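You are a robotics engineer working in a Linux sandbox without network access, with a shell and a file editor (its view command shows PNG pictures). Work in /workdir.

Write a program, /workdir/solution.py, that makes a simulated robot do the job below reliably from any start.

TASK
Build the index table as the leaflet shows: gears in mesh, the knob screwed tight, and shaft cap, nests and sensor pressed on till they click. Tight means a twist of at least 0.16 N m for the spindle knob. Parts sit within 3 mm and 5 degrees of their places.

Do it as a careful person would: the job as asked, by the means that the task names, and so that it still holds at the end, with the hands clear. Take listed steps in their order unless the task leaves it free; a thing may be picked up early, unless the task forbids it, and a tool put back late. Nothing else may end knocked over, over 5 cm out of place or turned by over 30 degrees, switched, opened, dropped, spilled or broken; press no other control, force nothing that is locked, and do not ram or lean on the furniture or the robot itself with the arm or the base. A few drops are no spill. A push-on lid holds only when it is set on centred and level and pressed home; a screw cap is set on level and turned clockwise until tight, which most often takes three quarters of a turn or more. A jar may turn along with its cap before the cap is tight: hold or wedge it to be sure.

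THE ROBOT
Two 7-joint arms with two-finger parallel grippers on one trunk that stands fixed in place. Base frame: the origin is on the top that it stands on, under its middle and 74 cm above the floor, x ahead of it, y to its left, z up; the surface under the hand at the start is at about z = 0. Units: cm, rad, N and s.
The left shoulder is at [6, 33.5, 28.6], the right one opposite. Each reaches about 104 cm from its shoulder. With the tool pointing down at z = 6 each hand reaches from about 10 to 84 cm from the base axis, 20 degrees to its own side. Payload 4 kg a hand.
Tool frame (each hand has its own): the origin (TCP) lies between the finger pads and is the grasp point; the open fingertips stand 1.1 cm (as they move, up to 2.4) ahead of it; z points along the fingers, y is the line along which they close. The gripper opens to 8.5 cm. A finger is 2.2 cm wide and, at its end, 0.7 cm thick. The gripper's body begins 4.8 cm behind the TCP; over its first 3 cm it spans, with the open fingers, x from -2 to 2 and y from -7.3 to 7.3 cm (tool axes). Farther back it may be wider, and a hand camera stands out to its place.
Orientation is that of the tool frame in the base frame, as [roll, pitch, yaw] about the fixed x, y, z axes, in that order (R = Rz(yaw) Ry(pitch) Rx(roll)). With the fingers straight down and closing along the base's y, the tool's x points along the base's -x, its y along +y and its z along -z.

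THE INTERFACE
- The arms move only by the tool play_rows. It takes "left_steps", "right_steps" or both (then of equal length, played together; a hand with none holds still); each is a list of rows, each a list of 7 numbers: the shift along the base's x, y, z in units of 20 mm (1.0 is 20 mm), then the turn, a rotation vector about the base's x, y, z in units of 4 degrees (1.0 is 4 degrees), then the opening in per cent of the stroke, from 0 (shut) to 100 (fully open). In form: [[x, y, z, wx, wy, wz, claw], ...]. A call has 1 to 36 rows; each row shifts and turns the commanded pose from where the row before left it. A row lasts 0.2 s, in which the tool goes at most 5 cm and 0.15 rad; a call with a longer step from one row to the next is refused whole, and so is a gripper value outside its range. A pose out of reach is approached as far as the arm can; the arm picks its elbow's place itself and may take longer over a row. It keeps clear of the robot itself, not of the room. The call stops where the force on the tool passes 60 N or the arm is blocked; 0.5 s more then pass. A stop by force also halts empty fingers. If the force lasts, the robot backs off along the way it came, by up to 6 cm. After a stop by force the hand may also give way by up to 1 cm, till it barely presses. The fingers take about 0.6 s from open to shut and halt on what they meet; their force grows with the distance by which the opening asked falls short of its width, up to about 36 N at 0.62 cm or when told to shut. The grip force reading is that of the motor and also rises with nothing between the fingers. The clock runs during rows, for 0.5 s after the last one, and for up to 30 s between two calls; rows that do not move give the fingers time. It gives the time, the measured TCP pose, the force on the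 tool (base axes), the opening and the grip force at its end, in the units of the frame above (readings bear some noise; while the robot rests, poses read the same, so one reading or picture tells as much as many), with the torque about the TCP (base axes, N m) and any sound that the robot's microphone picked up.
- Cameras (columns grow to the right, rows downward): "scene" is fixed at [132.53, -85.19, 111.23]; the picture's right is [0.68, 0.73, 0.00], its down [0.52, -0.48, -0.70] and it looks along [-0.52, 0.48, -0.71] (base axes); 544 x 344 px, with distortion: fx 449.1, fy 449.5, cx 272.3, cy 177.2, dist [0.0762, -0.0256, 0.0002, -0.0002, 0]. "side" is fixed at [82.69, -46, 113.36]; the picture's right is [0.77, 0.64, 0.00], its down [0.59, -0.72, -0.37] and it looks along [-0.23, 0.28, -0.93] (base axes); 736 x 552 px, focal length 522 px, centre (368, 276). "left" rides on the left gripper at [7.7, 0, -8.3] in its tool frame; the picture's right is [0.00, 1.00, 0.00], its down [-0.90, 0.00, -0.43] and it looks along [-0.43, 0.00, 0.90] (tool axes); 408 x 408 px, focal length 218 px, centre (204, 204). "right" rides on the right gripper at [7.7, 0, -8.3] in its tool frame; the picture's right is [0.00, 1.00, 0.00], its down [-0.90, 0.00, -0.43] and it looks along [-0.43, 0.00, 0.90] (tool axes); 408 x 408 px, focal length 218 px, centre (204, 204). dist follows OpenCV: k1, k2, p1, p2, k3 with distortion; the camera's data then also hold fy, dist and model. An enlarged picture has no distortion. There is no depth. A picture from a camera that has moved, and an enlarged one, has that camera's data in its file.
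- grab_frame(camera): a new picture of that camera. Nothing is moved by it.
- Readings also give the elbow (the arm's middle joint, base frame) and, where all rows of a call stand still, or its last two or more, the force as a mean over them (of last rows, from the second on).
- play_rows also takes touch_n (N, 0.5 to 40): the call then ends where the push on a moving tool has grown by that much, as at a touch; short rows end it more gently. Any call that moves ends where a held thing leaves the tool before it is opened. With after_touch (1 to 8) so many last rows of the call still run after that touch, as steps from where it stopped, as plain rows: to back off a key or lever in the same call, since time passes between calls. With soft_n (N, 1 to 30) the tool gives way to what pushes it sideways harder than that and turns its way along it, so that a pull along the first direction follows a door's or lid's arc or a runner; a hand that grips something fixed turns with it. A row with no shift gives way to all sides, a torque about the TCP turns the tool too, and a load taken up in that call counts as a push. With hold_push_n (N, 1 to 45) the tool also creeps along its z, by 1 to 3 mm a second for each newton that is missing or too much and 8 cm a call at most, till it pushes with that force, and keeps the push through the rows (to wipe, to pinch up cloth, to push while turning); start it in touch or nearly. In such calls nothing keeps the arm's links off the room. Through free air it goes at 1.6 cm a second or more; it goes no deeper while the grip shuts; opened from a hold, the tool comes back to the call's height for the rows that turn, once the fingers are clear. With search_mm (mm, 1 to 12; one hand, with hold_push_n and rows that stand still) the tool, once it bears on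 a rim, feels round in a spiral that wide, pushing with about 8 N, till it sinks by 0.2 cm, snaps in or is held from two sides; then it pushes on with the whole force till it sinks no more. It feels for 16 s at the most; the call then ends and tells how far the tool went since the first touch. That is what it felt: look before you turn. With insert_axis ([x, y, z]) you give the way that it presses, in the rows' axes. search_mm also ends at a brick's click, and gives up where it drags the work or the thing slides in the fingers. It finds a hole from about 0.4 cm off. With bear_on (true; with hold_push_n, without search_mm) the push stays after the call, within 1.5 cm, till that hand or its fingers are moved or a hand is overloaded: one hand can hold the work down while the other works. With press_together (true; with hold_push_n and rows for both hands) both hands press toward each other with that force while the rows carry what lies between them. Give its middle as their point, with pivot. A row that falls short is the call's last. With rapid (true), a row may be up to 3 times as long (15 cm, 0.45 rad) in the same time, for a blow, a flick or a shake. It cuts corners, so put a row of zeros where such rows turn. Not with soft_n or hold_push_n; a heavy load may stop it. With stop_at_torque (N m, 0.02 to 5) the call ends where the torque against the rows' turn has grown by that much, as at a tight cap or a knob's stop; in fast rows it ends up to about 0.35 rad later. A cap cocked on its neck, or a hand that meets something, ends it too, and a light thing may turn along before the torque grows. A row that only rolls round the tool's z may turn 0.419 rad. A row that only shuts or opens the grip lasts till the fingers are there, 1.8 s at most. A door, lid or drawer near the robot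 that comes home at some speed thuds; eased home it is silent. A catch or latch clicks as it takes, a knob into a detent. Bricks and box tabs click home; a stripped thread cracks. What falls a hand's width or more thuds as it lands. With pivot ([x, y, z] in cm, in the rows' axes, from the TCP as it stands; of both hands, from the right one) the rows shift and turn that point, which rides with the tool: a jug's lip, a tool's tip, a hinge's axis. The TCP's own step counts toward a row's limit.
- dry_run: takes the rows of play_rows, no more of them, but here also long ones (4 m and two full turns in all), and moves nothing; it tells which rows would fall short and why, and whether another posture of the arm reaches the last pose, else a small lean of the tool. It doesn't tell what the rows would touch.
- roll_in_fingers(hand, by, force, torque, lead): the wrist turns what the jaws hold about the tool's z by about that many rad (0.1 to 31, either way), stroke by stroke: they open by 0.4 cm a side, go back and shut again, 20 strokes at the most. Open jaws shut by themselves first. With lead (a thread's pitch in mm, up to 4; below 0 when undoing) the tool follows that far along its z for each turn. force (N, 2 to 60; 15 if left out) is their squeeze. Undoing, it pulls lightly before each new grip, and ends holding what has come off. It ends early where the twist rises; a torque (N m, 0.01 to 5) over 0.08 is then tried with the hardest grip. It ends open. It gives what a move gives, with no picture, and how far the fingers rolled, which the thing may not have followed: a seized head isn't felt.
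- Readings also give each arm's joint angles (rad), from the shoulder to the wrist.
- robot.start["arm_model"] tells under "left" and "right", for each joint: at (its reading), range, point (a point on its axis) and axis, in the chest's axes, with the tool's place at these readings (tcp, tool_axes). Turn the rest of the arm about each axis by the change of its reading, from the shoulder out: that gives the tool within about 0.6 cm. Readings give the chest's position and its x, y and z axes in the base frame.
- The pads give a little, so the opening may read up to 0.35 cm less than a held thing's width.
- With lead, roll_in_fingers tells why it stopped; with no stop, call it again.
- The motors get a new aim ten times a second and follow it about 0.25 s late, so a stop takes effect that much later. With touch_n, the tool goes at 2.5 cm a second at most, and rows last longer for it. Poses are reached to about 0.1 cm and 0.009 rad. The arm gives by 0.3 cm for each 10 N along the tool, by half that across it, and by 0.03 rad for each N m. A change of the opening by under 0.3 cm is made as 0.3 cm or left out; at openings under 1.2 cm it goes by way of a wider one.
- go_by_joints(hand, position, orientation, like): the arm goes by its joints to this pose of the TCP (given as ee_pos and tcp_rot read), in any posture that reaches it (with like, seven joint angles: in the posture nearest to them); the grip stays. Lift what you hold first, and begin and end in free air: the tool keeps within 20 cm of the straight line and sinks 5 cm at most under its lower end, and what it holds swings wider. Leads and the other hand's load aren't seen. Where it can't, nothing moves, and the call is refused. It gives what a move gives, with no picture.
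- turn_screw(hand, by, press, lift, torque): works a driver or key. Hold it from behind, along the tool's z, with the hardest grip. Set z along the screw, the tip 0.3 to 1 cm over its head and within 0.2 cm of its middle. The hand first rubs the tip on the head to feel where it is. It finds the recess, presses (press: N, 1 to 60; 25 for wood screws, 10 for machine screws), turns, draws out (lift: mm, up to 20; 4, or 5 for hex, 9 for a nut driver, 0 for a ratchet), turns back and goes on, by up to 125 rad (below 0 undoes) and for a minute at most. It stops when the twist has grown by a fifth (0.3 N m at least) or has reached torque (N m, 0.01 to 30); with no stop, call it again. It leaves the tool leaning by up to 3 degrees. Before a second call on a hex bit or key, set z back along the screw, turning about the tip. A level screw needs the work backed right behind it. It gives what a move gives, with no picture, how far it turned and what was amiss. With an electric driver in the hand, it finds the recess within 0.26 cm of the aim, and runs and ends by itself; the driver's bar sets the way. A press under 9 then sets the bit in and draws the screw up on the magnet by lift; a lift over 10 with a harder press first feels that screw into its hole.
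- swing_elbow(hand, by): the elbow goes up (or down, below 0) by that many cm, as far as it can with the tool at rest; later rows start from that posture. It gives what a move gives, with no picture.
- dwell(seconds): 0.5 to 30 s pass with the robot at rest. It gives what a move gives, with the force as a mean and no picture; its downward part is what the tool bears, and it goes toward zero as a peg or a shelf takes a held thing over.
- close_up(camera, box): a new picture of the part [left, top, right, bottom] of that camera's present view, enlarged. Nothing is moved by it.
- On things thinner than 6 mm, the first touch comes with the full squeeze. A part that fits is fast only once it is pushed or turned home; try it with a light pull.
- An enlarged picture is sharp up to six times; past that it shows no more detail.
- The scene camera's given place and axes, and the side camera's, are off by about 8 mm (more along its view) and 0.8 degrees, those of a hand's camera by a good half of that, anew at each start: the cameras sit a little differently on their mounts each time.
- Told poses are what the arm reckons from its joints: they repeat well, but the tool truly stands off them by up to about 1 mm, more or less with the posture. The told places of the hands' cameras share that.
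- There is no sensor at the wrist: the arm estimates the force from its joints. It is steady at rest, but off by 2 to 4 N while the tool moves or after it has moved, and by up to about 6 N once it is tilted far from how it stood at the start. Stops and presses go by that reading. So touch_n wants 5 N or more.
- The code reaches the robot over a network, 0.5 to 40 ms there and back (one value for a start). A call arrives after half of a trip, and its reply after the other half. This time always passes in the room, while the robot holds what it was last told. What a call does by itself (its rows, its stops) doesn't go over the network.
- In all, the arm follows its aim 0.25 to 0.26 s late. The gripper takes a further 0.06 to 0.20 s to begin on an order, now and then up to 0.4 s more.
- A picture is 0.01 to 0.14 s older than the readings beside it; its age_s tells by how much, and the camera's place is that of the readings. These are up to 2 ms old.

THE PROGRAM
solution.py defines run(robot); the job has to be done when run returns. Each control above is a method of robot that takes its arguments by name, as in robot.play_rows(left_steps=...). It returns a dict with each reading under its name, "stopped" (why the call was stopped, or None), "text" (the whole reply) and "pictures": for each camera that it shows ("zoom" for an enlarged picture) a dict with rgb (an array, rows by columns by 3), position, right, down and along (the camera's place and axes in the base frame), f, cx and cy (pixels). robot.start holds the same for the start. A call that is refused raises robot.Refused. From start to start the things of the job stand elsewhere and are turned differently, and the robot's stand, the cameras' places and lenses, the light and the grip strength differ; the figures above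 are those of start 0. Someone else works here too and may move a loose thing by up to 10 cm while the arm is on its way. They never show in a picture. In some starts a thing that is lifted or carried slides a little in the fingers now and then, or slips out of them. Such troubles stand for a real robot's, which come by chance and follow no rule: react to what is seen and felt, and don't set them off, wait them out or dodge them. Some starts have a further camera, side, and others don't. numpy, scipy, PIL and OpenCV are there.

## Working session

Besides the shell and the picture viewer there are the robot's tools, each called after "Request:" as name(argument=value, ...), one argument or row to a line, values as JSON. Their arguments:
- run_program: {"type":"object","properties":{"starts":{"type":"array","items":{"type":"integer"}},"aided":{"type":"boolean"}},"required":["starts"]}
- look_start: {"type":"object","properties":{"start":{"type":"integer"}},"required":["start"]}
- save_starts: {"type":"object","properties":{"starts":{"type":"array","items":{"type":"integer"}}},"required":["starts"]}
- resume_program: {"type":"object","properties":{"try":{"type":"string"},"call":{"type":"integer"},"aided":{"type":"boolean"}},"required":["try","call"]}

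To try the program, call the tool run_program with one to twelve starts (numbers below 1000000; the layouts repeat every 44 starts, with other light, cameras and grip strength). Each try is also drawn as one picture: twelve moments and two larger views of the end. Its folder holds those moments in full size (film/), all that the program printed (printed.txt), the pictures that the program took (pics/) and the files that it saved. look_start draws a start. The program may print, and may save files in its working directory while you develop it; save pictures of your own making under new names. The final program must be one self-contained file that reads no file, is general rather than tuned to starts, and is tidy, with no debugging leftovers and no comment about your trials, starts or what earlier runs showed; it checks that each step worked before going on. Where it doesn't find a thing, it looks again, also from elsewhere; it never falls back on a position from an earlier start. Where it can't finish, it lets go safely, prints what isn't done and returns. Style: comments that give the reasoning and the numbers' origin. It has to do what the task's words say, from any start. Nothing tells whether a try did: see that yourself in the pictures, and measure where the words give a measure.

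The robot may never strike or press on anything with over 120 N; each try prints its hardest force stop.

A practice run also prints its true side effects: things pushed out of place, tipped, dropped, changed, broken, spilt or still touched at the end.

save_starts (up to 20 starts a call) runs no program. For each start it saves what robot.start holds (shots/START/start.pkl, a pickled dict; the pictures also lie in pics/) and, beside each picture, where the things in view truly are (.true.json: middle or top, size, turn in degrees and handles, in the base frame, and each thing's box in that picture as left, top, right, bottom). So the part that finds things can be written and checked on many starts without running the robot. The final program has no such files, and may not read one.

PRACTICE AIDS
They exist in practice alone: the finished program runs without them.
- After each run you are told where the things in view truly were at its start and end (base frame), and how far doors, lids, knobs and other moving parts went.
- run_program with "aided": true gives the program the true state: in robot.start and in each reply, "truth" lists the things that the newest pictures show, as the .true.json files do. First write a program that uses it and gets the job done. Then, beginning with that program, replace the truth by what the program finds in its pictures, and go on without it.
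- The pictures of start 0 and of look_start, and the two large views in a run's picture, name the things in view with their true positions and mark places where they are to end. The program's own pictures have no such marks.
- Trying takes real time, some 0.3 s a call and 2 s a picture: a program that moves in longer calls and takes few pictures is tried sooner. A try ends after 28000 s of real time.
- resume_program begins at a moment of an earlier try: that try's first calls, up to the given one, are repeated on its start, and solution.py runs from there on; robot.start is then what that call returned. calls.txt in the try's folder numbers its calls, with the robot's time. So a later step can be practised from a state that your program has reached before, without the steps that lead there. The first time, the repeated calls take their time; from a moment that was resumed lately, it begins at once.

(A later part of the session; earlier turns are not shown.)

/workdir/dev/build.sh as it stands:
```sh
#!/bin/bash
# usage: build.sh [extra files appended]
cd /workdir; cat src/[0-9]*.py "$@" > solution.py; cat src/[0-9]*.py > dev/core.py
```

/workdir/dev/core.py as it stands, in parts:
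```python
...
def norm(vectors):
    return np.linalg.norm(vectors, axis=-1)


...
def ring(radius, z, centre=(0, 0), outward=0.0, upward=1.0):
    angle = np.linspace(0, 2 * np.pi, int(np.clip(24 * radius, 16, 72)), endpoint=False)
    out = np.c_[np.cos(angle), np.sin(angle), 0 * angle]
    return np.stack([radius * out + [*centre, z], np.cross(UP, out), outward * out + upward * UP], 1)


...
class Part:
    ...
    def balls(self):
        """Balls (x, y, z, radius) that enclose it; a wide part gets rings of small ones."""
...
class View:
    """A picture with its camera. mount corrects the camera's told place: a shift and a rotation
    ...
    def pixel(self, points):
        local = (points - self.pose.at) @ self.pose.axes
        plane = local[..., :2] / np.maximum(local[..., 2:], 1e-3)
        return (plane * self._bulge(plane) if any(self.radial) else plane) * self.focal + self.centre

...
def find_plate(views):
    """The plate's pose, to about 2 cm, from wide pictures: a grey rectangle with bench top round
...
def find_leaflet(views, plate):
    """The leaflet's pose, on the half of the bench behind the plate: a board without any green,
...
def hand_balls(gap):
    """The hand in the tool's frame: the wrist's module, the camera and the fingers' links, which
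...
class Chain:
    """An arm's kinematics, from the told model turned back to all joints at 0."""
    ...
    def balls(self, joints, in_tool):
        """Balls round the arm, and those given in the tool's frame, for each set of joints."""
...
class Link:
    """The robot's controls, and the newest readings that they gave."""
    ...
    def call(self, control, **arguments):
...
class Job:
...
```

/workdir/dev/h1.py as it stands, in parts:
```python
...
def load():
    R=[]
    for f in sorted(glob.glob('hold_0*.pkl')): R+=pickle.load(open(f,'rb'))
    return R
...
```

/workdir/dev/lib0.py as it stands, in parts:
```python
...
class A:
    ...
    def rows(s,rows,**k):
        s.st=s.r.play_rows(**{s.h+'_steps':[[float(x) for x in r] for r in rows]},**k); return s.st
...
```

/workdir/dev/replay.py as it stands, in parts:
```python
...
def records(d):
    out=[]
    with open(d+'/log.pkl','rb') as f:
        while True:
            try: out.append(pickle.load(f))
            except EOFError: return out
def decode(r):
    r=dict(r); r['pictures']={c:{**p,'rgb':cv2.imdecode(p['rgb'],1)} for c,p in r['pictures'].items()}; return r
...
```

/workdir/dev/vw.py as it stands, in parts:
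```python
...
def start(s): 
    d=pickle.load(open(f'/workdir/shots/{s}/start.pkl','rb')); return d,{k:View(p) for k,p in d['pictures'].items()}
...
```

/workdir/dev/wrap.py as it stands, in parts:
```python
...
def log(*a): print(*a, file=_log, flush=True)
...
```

View /workdir/dev/a.png

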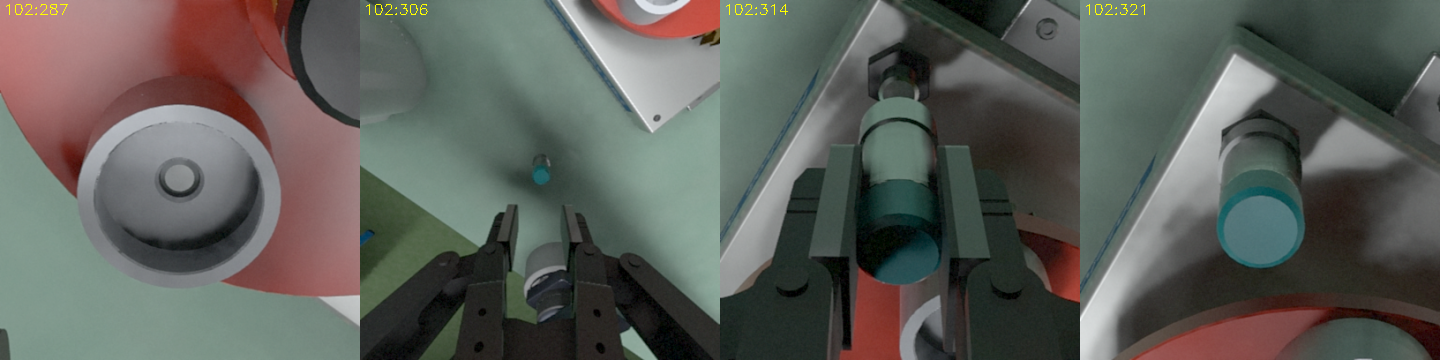

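```bash
cd /workdir/dev && cat > q3.py <<'E'
import sys,cv2,numpy as np
from replay import records,decode
import core as C
L=[x for x in records('../runs/017_start102') if not isinstance(x[2],str)]
ims=[]
for i in (287,291,306,314,321):
    p=list(decode(L[i][2])['pictures'].values())[0]; v=C.View(p)
    im=(255*(p['rgb'][...,::-1]/255)**.6).astype(np.uint8).copy()
    for turn,col in((0,(255,0,255)),(23,(0,255,255))):
        for k in range(4):
            a=np.radians(turn+90*k); c=(29+5.3*np.cos(a),22+5.3*np.sin(a))
            for u in v.pixel(C.ring(2,9.7,c)[:,0]):
                if abs(u).max()<2000: cv2.circle(im,(int(u[0]),int(u[1])),1,col,-1)
    ims.append(cv2.resize(im,(400,400)))
cv2.imwrite('a.png',np.hstack(ims[:1]+ims[2:]))
E
python q3.py
```

```text
(no output)
```

View /workdir/dev/a.png

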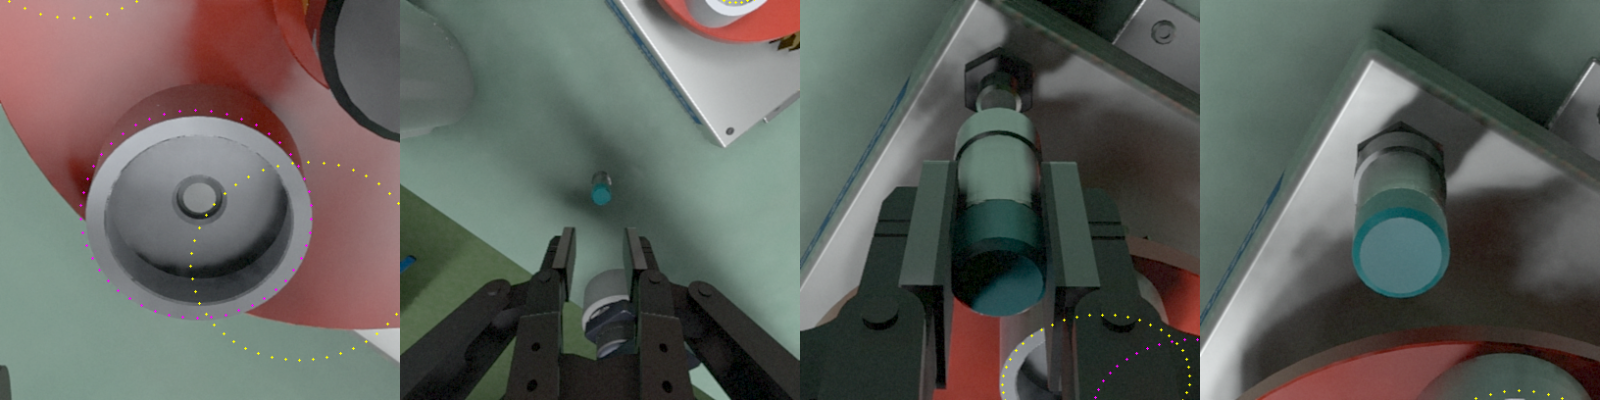

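```bash
cd /workdir/dev && cat > q4.py <<'E'
import sys,cv2,numpy as np
from replay import records,decode
import core as C
np.set_printoptions(precision=2,suppress=True,linewidth=200)
L=[x for x in records('../runs/017_start102') if not isinstance(x[2],str)]
ch={s:C.Chain(L[0][2],s) for s in('left','right')}
last={s:None for s in ch}
posts=np.array([(29,22,7.5,7.9),(29,22,1.6,12.4)]+[(29+x,22+y,2,9.7) for x,y in C.PEGS])
tp=0
for i,(n,k,r) in enumerate(L[:307]):
    if n=='go_by_joints' and i>286:
        s=k['hand']; a=last[s]; b=np.array(r[s+'_joint angles'])
        Q=np.linspace(a,b,100); B=ch[s].balls(Q,C.hand_balls(r[s+'_finger_gap']))
        aside=np.linalg.norm(B[...,None,:2]-posts[:,:2],axis=-1)-posts[:,2]; above=B[...,2:3]-posts[:,3]
        d=np.hypot(np.maximum(aside,0),np.maximum(above,0)).min(-1)-B[...,3]
        j,bb=np.unravel_index(d.argmin(),d.shape); print(i,s,'dt %.1f'%(r['time']-tp),'dq',np.abs(b-a).max().round(2),'min %.1f'%d.min(),'at',j,'ball',bb,B[j,bb])
    if 'time' in r: tp=r['time']
    for s in ch:
        if s+'_joint angles' in r: last[s]=np.array(r[s+'_joint angles'])
for i in (288,290,296,302,305): print(i,[l for l in L[i][2]['text'].split('\n') if not l.startswith(('time', 'left_', 'right_', 'chest'))], L[i][2].keys() if i==288 else '')
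E
python q4.py; grep -n "^2[89][0-9] \|^30[0-6] " ../runs/017_start102/calls.txt | cut -d: -f2 | tr '\n' ';'
```

```text
288 right dt 7.0 dq 2.29 min 3.2 at 4 ball 51 [27.54 21.67 16.08  0.45]
290 left dt 7.2 dq 2.48 min 12.7 at 54 ball 44 [46.47 20.47 18.51  0.8 ]
296 left dt 5.8 dq 1.78 min 11.4 at 99 ball 44 [19.    6.66 13.6   0.8 ]
297 left dt 1.1 dq 0.16 min 10.6 at 63 ball 33 [15.03 11.57 15.03  1.6 ]
302 left dt 4.6 dq 1.47 min 9.3 at 14 ball 50 [18.41 13.99 16.4   0.8 ]
303 left dt 2.9 dq 0.86 min 12.8 at 5 ball 1 [ 6.02 32.99  8.    5.2 ]
305 right dt 7.1 dq 2.54 min 6.2 at 87 ball 51 [24.27 10.89 13.46  0.45]
288 [] dict_keys(['stopped', 'text', 'time', 'left_ee_pos', 'left_tcp_rot', 'left_wrist_force', 'left_ft_torque', 'left_finger_gap', 'left_grip_force', 'left_joint angles', 'left_elbow', 'right_ee_pos', 'right_tcp_rot', 'right_wrist_force', 'right_ft_torque', 'right_finger_gap', 'right_grip_force', 'right_joint angles', 'right_elbow', 'chest position', 'chest axes', 'pictures'])
290 [] 
296 [] 
302 [] 
305 [] 
280 705.3 s play_rows;281 707.2 s play_rows;282 709.3 s play_rows;283 711.4 s play_rows;284 712.5 s play_rows;285 713.8 s play_rows;286 715.3 s play_rows;287 715.3 s close_up;288 722.3 s go_by_joints;289 723.2 s play_rows;290 730.4 s go_by_joints;291 730.4 s grab_frame;292 730.7 s close_up;293 735.1 s play_rows;294 736.2 s play_rows;295 737.7 s play_rows;296 743.5 s go_by_joints;297 744.6 s go_by_joints;298 747.9 s play_rows;299 750.7 s play_rows;300 751.6 s play_rows;301 753.1 s play_rows;302 757.7 s go_by_joints;303 760.6 s go_by_joints;304 761.7 s play_rows;305 768.8 s go_by_joints;306 768.8 s grab_frame;
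```

```bash
cd /workdir/dev && cat > x7.py <<'E'


def run(robot):
    link=Link(robot)
    ims=[]
    def shot(t):
        v=View(robot.grab_frame(camera='scene')['pictures']['scene']) if not ims else None
        if v: shot.u=v.pixel(np.array([29,22,8.]))
        u=shot.u
        p=robot.close_up(camera='scene',box=[int(u[0]-60),int(u[1]-60),int(u[0]+60),int(u[1]+40)])['pictures']['zoom']
        im=cv2.resize(np.asarray(p['rgb'])[...,::-1].copy(),(300,250)); cv2.putText(im,t,(3,14),0,.5,(0,255,255),1); ims.append(im)
    shot('287')
    link.call('dwell',seconds=0.5); shot('287+')
    for i,(n,k) in CALLS:
        link.call(n,**k)
        if n=='go_by_joints' or i in (295,301): shot(str(i))
    link.call('dwell',seconds=20); shot('dwell')
    while len(ims)%4: ims.append(0*ims[0])
    cv2.imwrite('m.png',np.vstack([np.hstack(ims[i:i+4]) for i in range(0,len(ims),4)]))
E
python - <<'E' >> x7.py
from replay import records
L=[x for x in records('../runs/017_start102') if not isinstance(x[2],str)]
print('CALLS =',[(i,L[i][:2]) for i in range(288,306) if L[i][0] not in('grab_frame','close_up')])
E
cd ..; dev/build.sh dev/x7.py
```

```text
(no output)
```

Request:
resume_program(
  try="017_start102",
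  call=287,
)

```text
start 102: the program ran to its end; ended at 791 s after 31 calls; force stops 0; side effects: none; picture: runs/018_start102/film.png
truly, at the start (base frame, cm): bearing middle [17.8, 2.7, 0.5], turned 15.0 degrees; large gear middle [26.0, -12.2, 2.6], turned -59.0 degrees; small gear middle [8.5, 5.7, 0.7], turned 162.0 degrees; index disc middle [35.4, 44.5, 1.2], turned 145.0 degrees; collar middle [31.3, 0.1, 0.5], turned 154.0 degrees; shaft cap middle [9.8, -8.3, 0.7], turned 7.0 degrees; spindle knob middle [42.7, 6.6, 1.0], turned -68.0 degrees; position sensor middle [10.9, -23.3, 2.3], turned -6.0 degrees; workpiece nest middle [13.9, 40.4, 0.9], turned -149.0 degrees; workpiece nest middle [10.9, 62.2, 0.9], turned 65.0 degrees; workpiece nest middle [15.4, 47.8, 0.9], turned -156.0 degrees; workpiece nest middle [18.9, 62.3, 0.9], turned -74.0 degrees; leaflet middle [59.3, 17.4, 13.3], turned -91.0 degrees
truly, at the end (base frame, cm): bearing middle [29.0, 21.9, 3.5], turned 8.0 degrees; large gear middle [29.0, 22.0, 6.6], turned -1.0 degrees; small gear middle [29.0, 14.6, 4.5], turned 166.0 degrees; index disc middle [29.1, 22.0, 8.2], turned 89.0 degrees; collar middle [29.1, 22.0, 9.8], turned -179.0 degrees; shaft cap middle [29.0, 14.7, 6.0], turned 68.0 degrees; spindle knob middle [29.0, 22.0, 11.5], turned -14.0 degrees; position sensor middle [10.4, 14.4, 2.3], turned -119.0 degrees; workpiece nest middle [23.8, 22.0, 8.7], turned 113.0 degrees; workpiece nest middle [34.4, 21.9, 8.7], turned -41.0 degrees; workpiece nest middle [29.1, 27.3, 8.7], turned 121.0 degrees; workpiece nest middle [29.0, 16.7, 8.7], turned -172.0 degrees
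```

```bash
cd /workdir && python - <<'E'
import cv2,numpy as np
a=cv2.imread('runs/017_start102/film.png')[740:900,180:380]; b=cv2.imread('start0/pics/000_side.png')
print(b.shape)
cv2.imwrite('dev/a.png',np.hstack([cv2.resize(a,(690,552),interpolation=cv2.INTER_CUBIC),b]))
E
ls start0 start0/pics; python -c "
import json,glob
f=sorted(glob.glob('/workdir/shots/*/pics/*scene.true.json'))[0]; d=json.load(open(f)); print(f); print(json.dumps(d)[:700]); print(d.keys() if isinstance(d,dict) else [x.keys() for x in d][-2:])"
```

```text
(552, 736, 3)
start0:
pics

start0/pics:
000_left.json
000_left.png
000_right.json
000_right.png
000_scene.json
000_scene.png
000_side.json
000_side.png
/workdir/shots/0/pics/000_scene.true.json
{"time_s": 0.0, "things": [{"name": "bearing", "centre": [46.6, 6.5, 0.5], "size": [3.6, 3.6, 1.0], "yaw": 147.0, "tilt": 0, "foot_top_z": [0.0, 1.0], "box": [290, 142, 300, 150]}, {"name": "large gear", "centre": [99.9, -21.5, 2.6], "size": [11.5, 11.5, 5.1], "yaw": 61.0, "tilt": 0, "foot_top_z": [0.0, 5.1], "box": [340, 264, 383, 302]}, {"name": "small gear", "centre": [77.9, -16.0, 0.7], "size": [4.0, 3.9, 1.4], "yaw": 22.0, "tilt": 0, "foot_top_z": [0.0, 1.4], "box": [310, 220, 323, 232]}, {"name": "index disc", "centre": [29.4, 1.5, 1.2], "size": [14.9, 14.9, 2.3], "yaw": 2.0, "tilt": 0, "foot_top_z": [0.0, 2.3], "box": [235, 119, 274, 145]}, {"name": "collar", "centre": [65.2, -20.8, 0
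dict_keys(['time_s', 'things'])
```

View /workdir/dev/a.png

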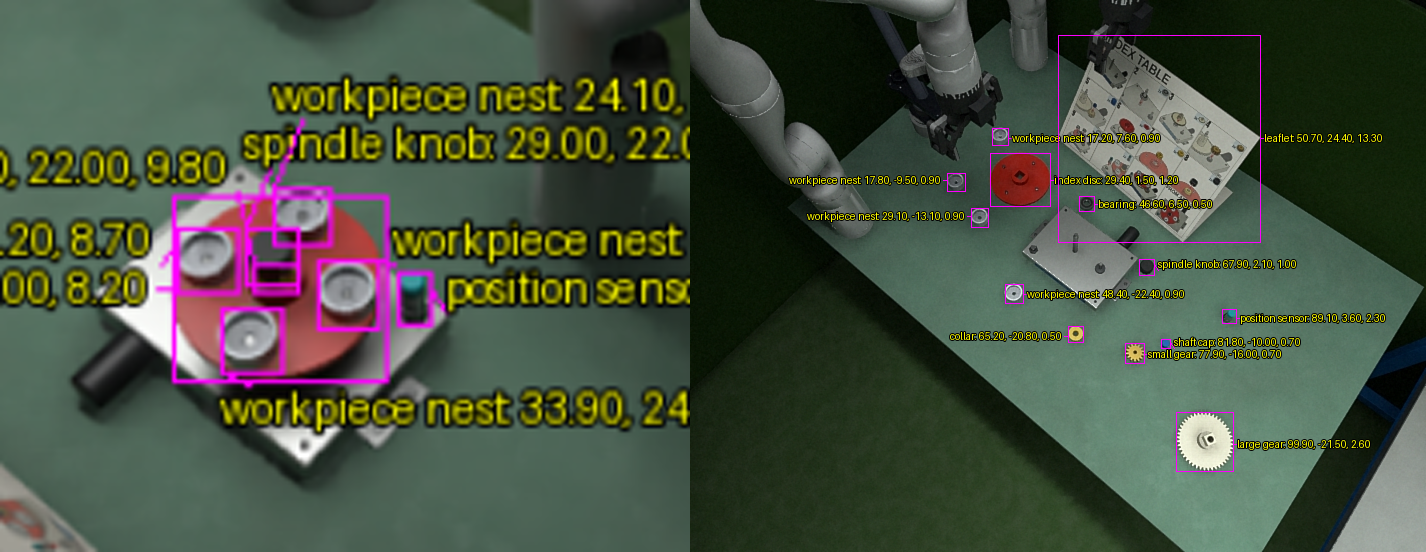

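```bash
cd /workdir/dev && cat > slips.py <<'E'
import sys,glob,numpy as np
from replay import records
np.set_printoptions(precision=1,suppress=True,linewidth=200)
for d in sorted(p[:-8] for a in sys.argv[1:] for p in glob.glob('../runs/%s*/log.pkl'%a)):
    L=[x for x in records(d) if not isinstance(x[2],str)]; g=None
    for i,(n,k,r) in enumerate(L):
        s=k.get('hand') or ('left' if 'left_steps' in k else 'right'); rows=k.get(s+'_steps',[])
        if len(rows)==1 and rows[0][6]==0: g=(r['time'],np.array(r[s+'_ee_pos']),r[s+'_finger_gap'])
        if 'left the tool' in (r.get('stopped') or '') : print(d[8:],i,n[:5],'dt %.1f'%(r['time']-g[0]),'gap',g[2],'from',g[1],'moved',np.array(r[s+'_ee_pos'])-g[1])
E
python slips.py 01; grep -h "blob.*-> (" ../runs/017*/dev.txt | grep -v ", 0)$" | head
```

```text
011_start83 354 go_by dt 2.3 gap 3.96 from [21.5 -9.4  2.5] moved [ 0.  -0.1  9. ]
011_start83 466 go_by dt 2.9 gap 1.76 from [  1.1 -14.5   4.6] moved [ 0.6  3.8 12.2]
014_start1 84 go_by dt 3.2 gap 3.96 from [18.4 37.1  2.6] moved [-1.1  5.   9.5]
014_start1 228 play_ dt 1.2 gap 4.2 from [39.2 46.2  3.2] moved [-0.  -0.1  6.8]
014_start1 263 go_by dt 2.1 gap 3.16 from [ 60.3 -11.8   2.9] moved [-0.  -0.   8.9]
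014_start1 277 go_by dt 3.9 gap 3.16 from [ 60.2 -11.4   2.6] moved [-8.1  7.4 16.9]
017_start107 52 play_ dt 1.1 gap 3.56 from [ 41.5 -38.2   2.5] moved [ 0.1 -0.   6.8]
017_start107 94 play_ dt 1.4 gap 3.93 from [ 60.6 -52.9   2.4] moved [ 0.  -0.   8.6]
017_start98 84 go_by dt 3.6 gap 3.35 from [87.8 -4.1  3.7] moved [-2.7 -0.8 12.8]
017_start98 126 go_by dt 5.5 gap 3.92 from [73.8 -8.4  2.6] moved [-10.3 -16.1   9.1]
```

```bash
cd /workdir/dev && cat > q5.py <<'E'
import sys,numpy as np
from replay import records
np.set_printoptions(precision=2,suppress=True,linewidth=200)
L=[x for x in records('../runs/'+sys.argv[1]) if not isinstance(x[2],str)]
for i in range(int(sys.argv[2]),int(sys.argv[3])+1):
    n,k,r=L[i]
    if n not in('play_rows','go_by_joints'): continue
    s=k.get('hand') or ('left' if 'left_steps' in k else 'right'); rows=np.array(k.get(s+'_steps',[[0]*7]))
    print(i,'sum',2*rows[:,:3].sum(0),k.get('hold_push_n',''),np.array(r[s+'_ee_pos']),r[s+'_wrist_force'],r[s+'_finger_gap'],' '.join(l[-70:] for l in r['text'].split('\n') if not l.startswith(('time', 'left', 'right', 'chest'))))
E
python q5.py 017_start102 277 286; python q5.py 017_start102 312 320; python q5.py 017_start106 206 216
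```

```text
278 sum [-0.01 -0.08 -5.45]  [23.65 21.86 13.13] [-1.0, 1.3, 1.5] 3.91 
280 sum [-0.04 -0.04 -1.48]  [23.64 21.79 11.65] [-1.2, 0.4, 2.4] 3.91 
281 sum [ 0.    0.   -1.55]  [23.61 21.83 10.31] [-0.8, -0.5, 6.1] 3.91 
282 sum [0. 0. 0.] 16 [23.62 21.95 10.12] [-2.0, -2.4, 14.8] 3.91 
283 sum [0. 0. 0.] 26 [23.58 22.02  9.97] [-3.5, -4.9, 25.5] 3.95 heard: snap
284 sum [ 0.04 -0.09  0.4 ]  [23.62 22.   10.  ] [-2.5, -1.8, 18.1] 3.95 
285 sum [0. 0. 0.]  [23.63 21.99 10.  ] [-0.5, 0.8, 1.4] 5.13 
286 sum [0.   0.   8.18]  [23.64 21.69 17.09] [0.3, 0.8, -1.9] 5.13 
312 sum [0 0 0]  [22.99 29.51 20.73] [0.5, -0.1, -0.2] 1.75 
313 sum [ 0.04 -0.01 -9.6 ]  [23.04 29.48 11.1 ] [0.7, -0.3, 1.1] 1.75 
315 sum [-0.03  0.06 -1.4 ]  [22.97 29.56  9.77] [-1.1, 0.9, 0.9] 1.75 
316 sum [ 0.    0.   -1.82]  [22.98 29.56  8.39] [-0.3, 0.4, 2.7] 1.75 ommanded pose now lies on the row's line, as far along as the tool got
317 sum [0. 0. 0.] 16 [22.98 29.6   8.36] [-1.8, -5.0, 15.5] 1.75 
318 sum [0. 0. 0.] 26 [22.91 29.66  7.94] [-3.3, -7.3, 24.1] 1.75 heard: snap
319 sum [0. 0. 0.]  [22.92 29.62  7.93] [-0.7, 1.1, 1.4] 2.96 
320 sum [ 0.    0.   12.77]  [22.97 29.52 19.08] [0.4, -0.2, -0.7] 2.96 
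206 sum [-0.02  0.18 -5.45]  [ 36.95 -16.44  13.02] [0.6, -0.8, 0.3] 3.93 
208 sum [-0.04 -0.04 -1.56]  [ 36.92 -16.47  11.47] [0.5, -1.7, -1.9] 3.93 
209 sum [ 0.    0.   -1.55]  [ 36.95 -16.5   10.75] [-0.6, -3.8, 0.3] 3.93 ommanded pose now lies on the row's line, as far along as the tool got
210 sum [0. 0. 0.] 10 [ 36.88 -16.53  10.22] [-0.1, -2.4, 1.6] 3.93 the right tool went since the first touch: [-0.08, -0.08, -0.46]  or is held from two sides; the commanded pose is now the measured one
211 sum [0. 0. 0.] 16 [ 36.93 -16.58   9.96] [-2.3, -3.2, 15.1] 3.93 heard: snap
212 sum [-0.02 -0.12  0.37]  [ 36.95 -16.59   9.99] [-0.8, -0.9, 9.0] 3.93 
213 sum [0. 0. 0.]  [ 36.94 -16.59  10.01] [0.8, -1.5, -1.8] 5.12 
214 sum [0.   0.   8.26]  [ 36.8  -16.68  17.87] [-1.6, -3.1, 0.3] 5.12 
216 sum [0 0 0]  [ 16.89 -60.98  23.99] [3.3, -1.6, -0.1] 5.12 
```

```bash
cd /workdir && dev/build.sh dev/wrap.py && cd dev && ls ../shots | tr '\n' ' '; cat > sc.py <<'E'
import sys,pickle,glob,json,numpy as np
import core as C
from types import SimpleNamespace as NS
for n in sys.argv[1:]:
    st=pickle.load(open('../shots/%s/start.pkl'%n,'rb')); job=C.Job(NS(start=st))
    balls=np.vstack([C.TRUNK]+[a.balls() for a in job.arms])
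    views={k:C.View(p,balls=balls+(0,0,0,.4 if k in('left','right') else 1)) for k,p in st['pictures'].items()}
    out=[]
    for names in (list(views),[k for k in views if k!='side'])[:1+('side' in views)]:
        V=[views[k] for k in names]; p,s=C.find_plate(V); l,t=C.find_leaflet(V,p)
        T=[x for f in glob.glob('../shots/%s/pics/*.true.json'%n) for x in json.load(open(f))['things'] if x['name']=='leaflet']
        e=np.linalg.norm(l.at[:2]-T[0]['centre'][:2]) if T else -1
        print(n,len(names),'%.2f %.2f %.1f'%(s,t,e),'%.0f %.0f %.0f'%(*p.at[:2],np.degrees(p.yaw)),'%.0f %.0f'%(st['left_ee_pos'][2],st['right_ee_pos'][2]),flush=True)
E
export OMP_NUM_THREADS=1; ls ../shots | xargs -P2 -n8 python sc.py > sc.txt; python - <<'E'
import numpy as np
a=np.loadtxt('/workdir/dev/sc.txt'); np.set_printoptions(precision=2,suppress=True,linewidth=200)
print(len(a)); print(np.percentile(a[:,2:],[0,5,50,95,100],axis=0)); print(a[np.argsort(a[:,2])[:3]]); print(a[np.argsort(a[:,3])[:4]]); print(a[np.argsort(-a[:,4])[:4]])
E
```

```text
0 1 10 11 12 13 14 15 16 17 18 19 2 20 21 22 23 24 25 26 27 28 29 3 30 31 32 33 34 35 36 37 38 39 4 40 41 42 43 5 6 7 8 9 88
[[   1.09    0.63    0.     18.    -23.   -136.     29.     27.  ]
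 [   1.18    0.97    0.3    23.35  -23.   -134.     29.     27.  ]
 [   1.58    1.36    0.8    33.     17.    -88.     33.5    35.  ]
 [   1.85    1.88    1.93   53.     24.     -0.     39.     39.  ]
 [   2.      1.97    3.2    53.     28.      2.     40.     40.  ]]
[[ 39.     3.     1.09   1.21   0.9   20.    17.   -88.    31.    32.  ]
 [ 25.     3.     1.15   1.12   0.7   19.    12.   -92.    39.    30.  ]
 [ 33.     3.     1.15   1.5    0.    25.   -23.   -90.    34.    35.  ]]
[[  16.      3.      1.38    0.63    0.4    35.     24.   -134.     36.     29.  ]
 [  41.      3.      1.31    0.72    0.6    33.    -21.    -46.     31.     40.  ]
 [   3.      3.      1.41    0.8     0.9    29.     22.    -88.     35.     27.  ]
 [  19.      3.      1.47    0.83    1.2    34.    -21.    -46.     29.     38.  ]]
[[   2.      4.      1.61    1.33    3.2    37.     24.   -134.     29.     38.  ]
 [  10.      3.      1.48    1.09    3.     53.     -6.      2.     33.     31.  ]
 [  27.      3.      1.42    1.1     2.8    53.     -7.     -0.     38.     37.  ]
 [  28.      3.      1.53    1.36    2.4    33.    -21.    -46.     37.     38.  ]]
```

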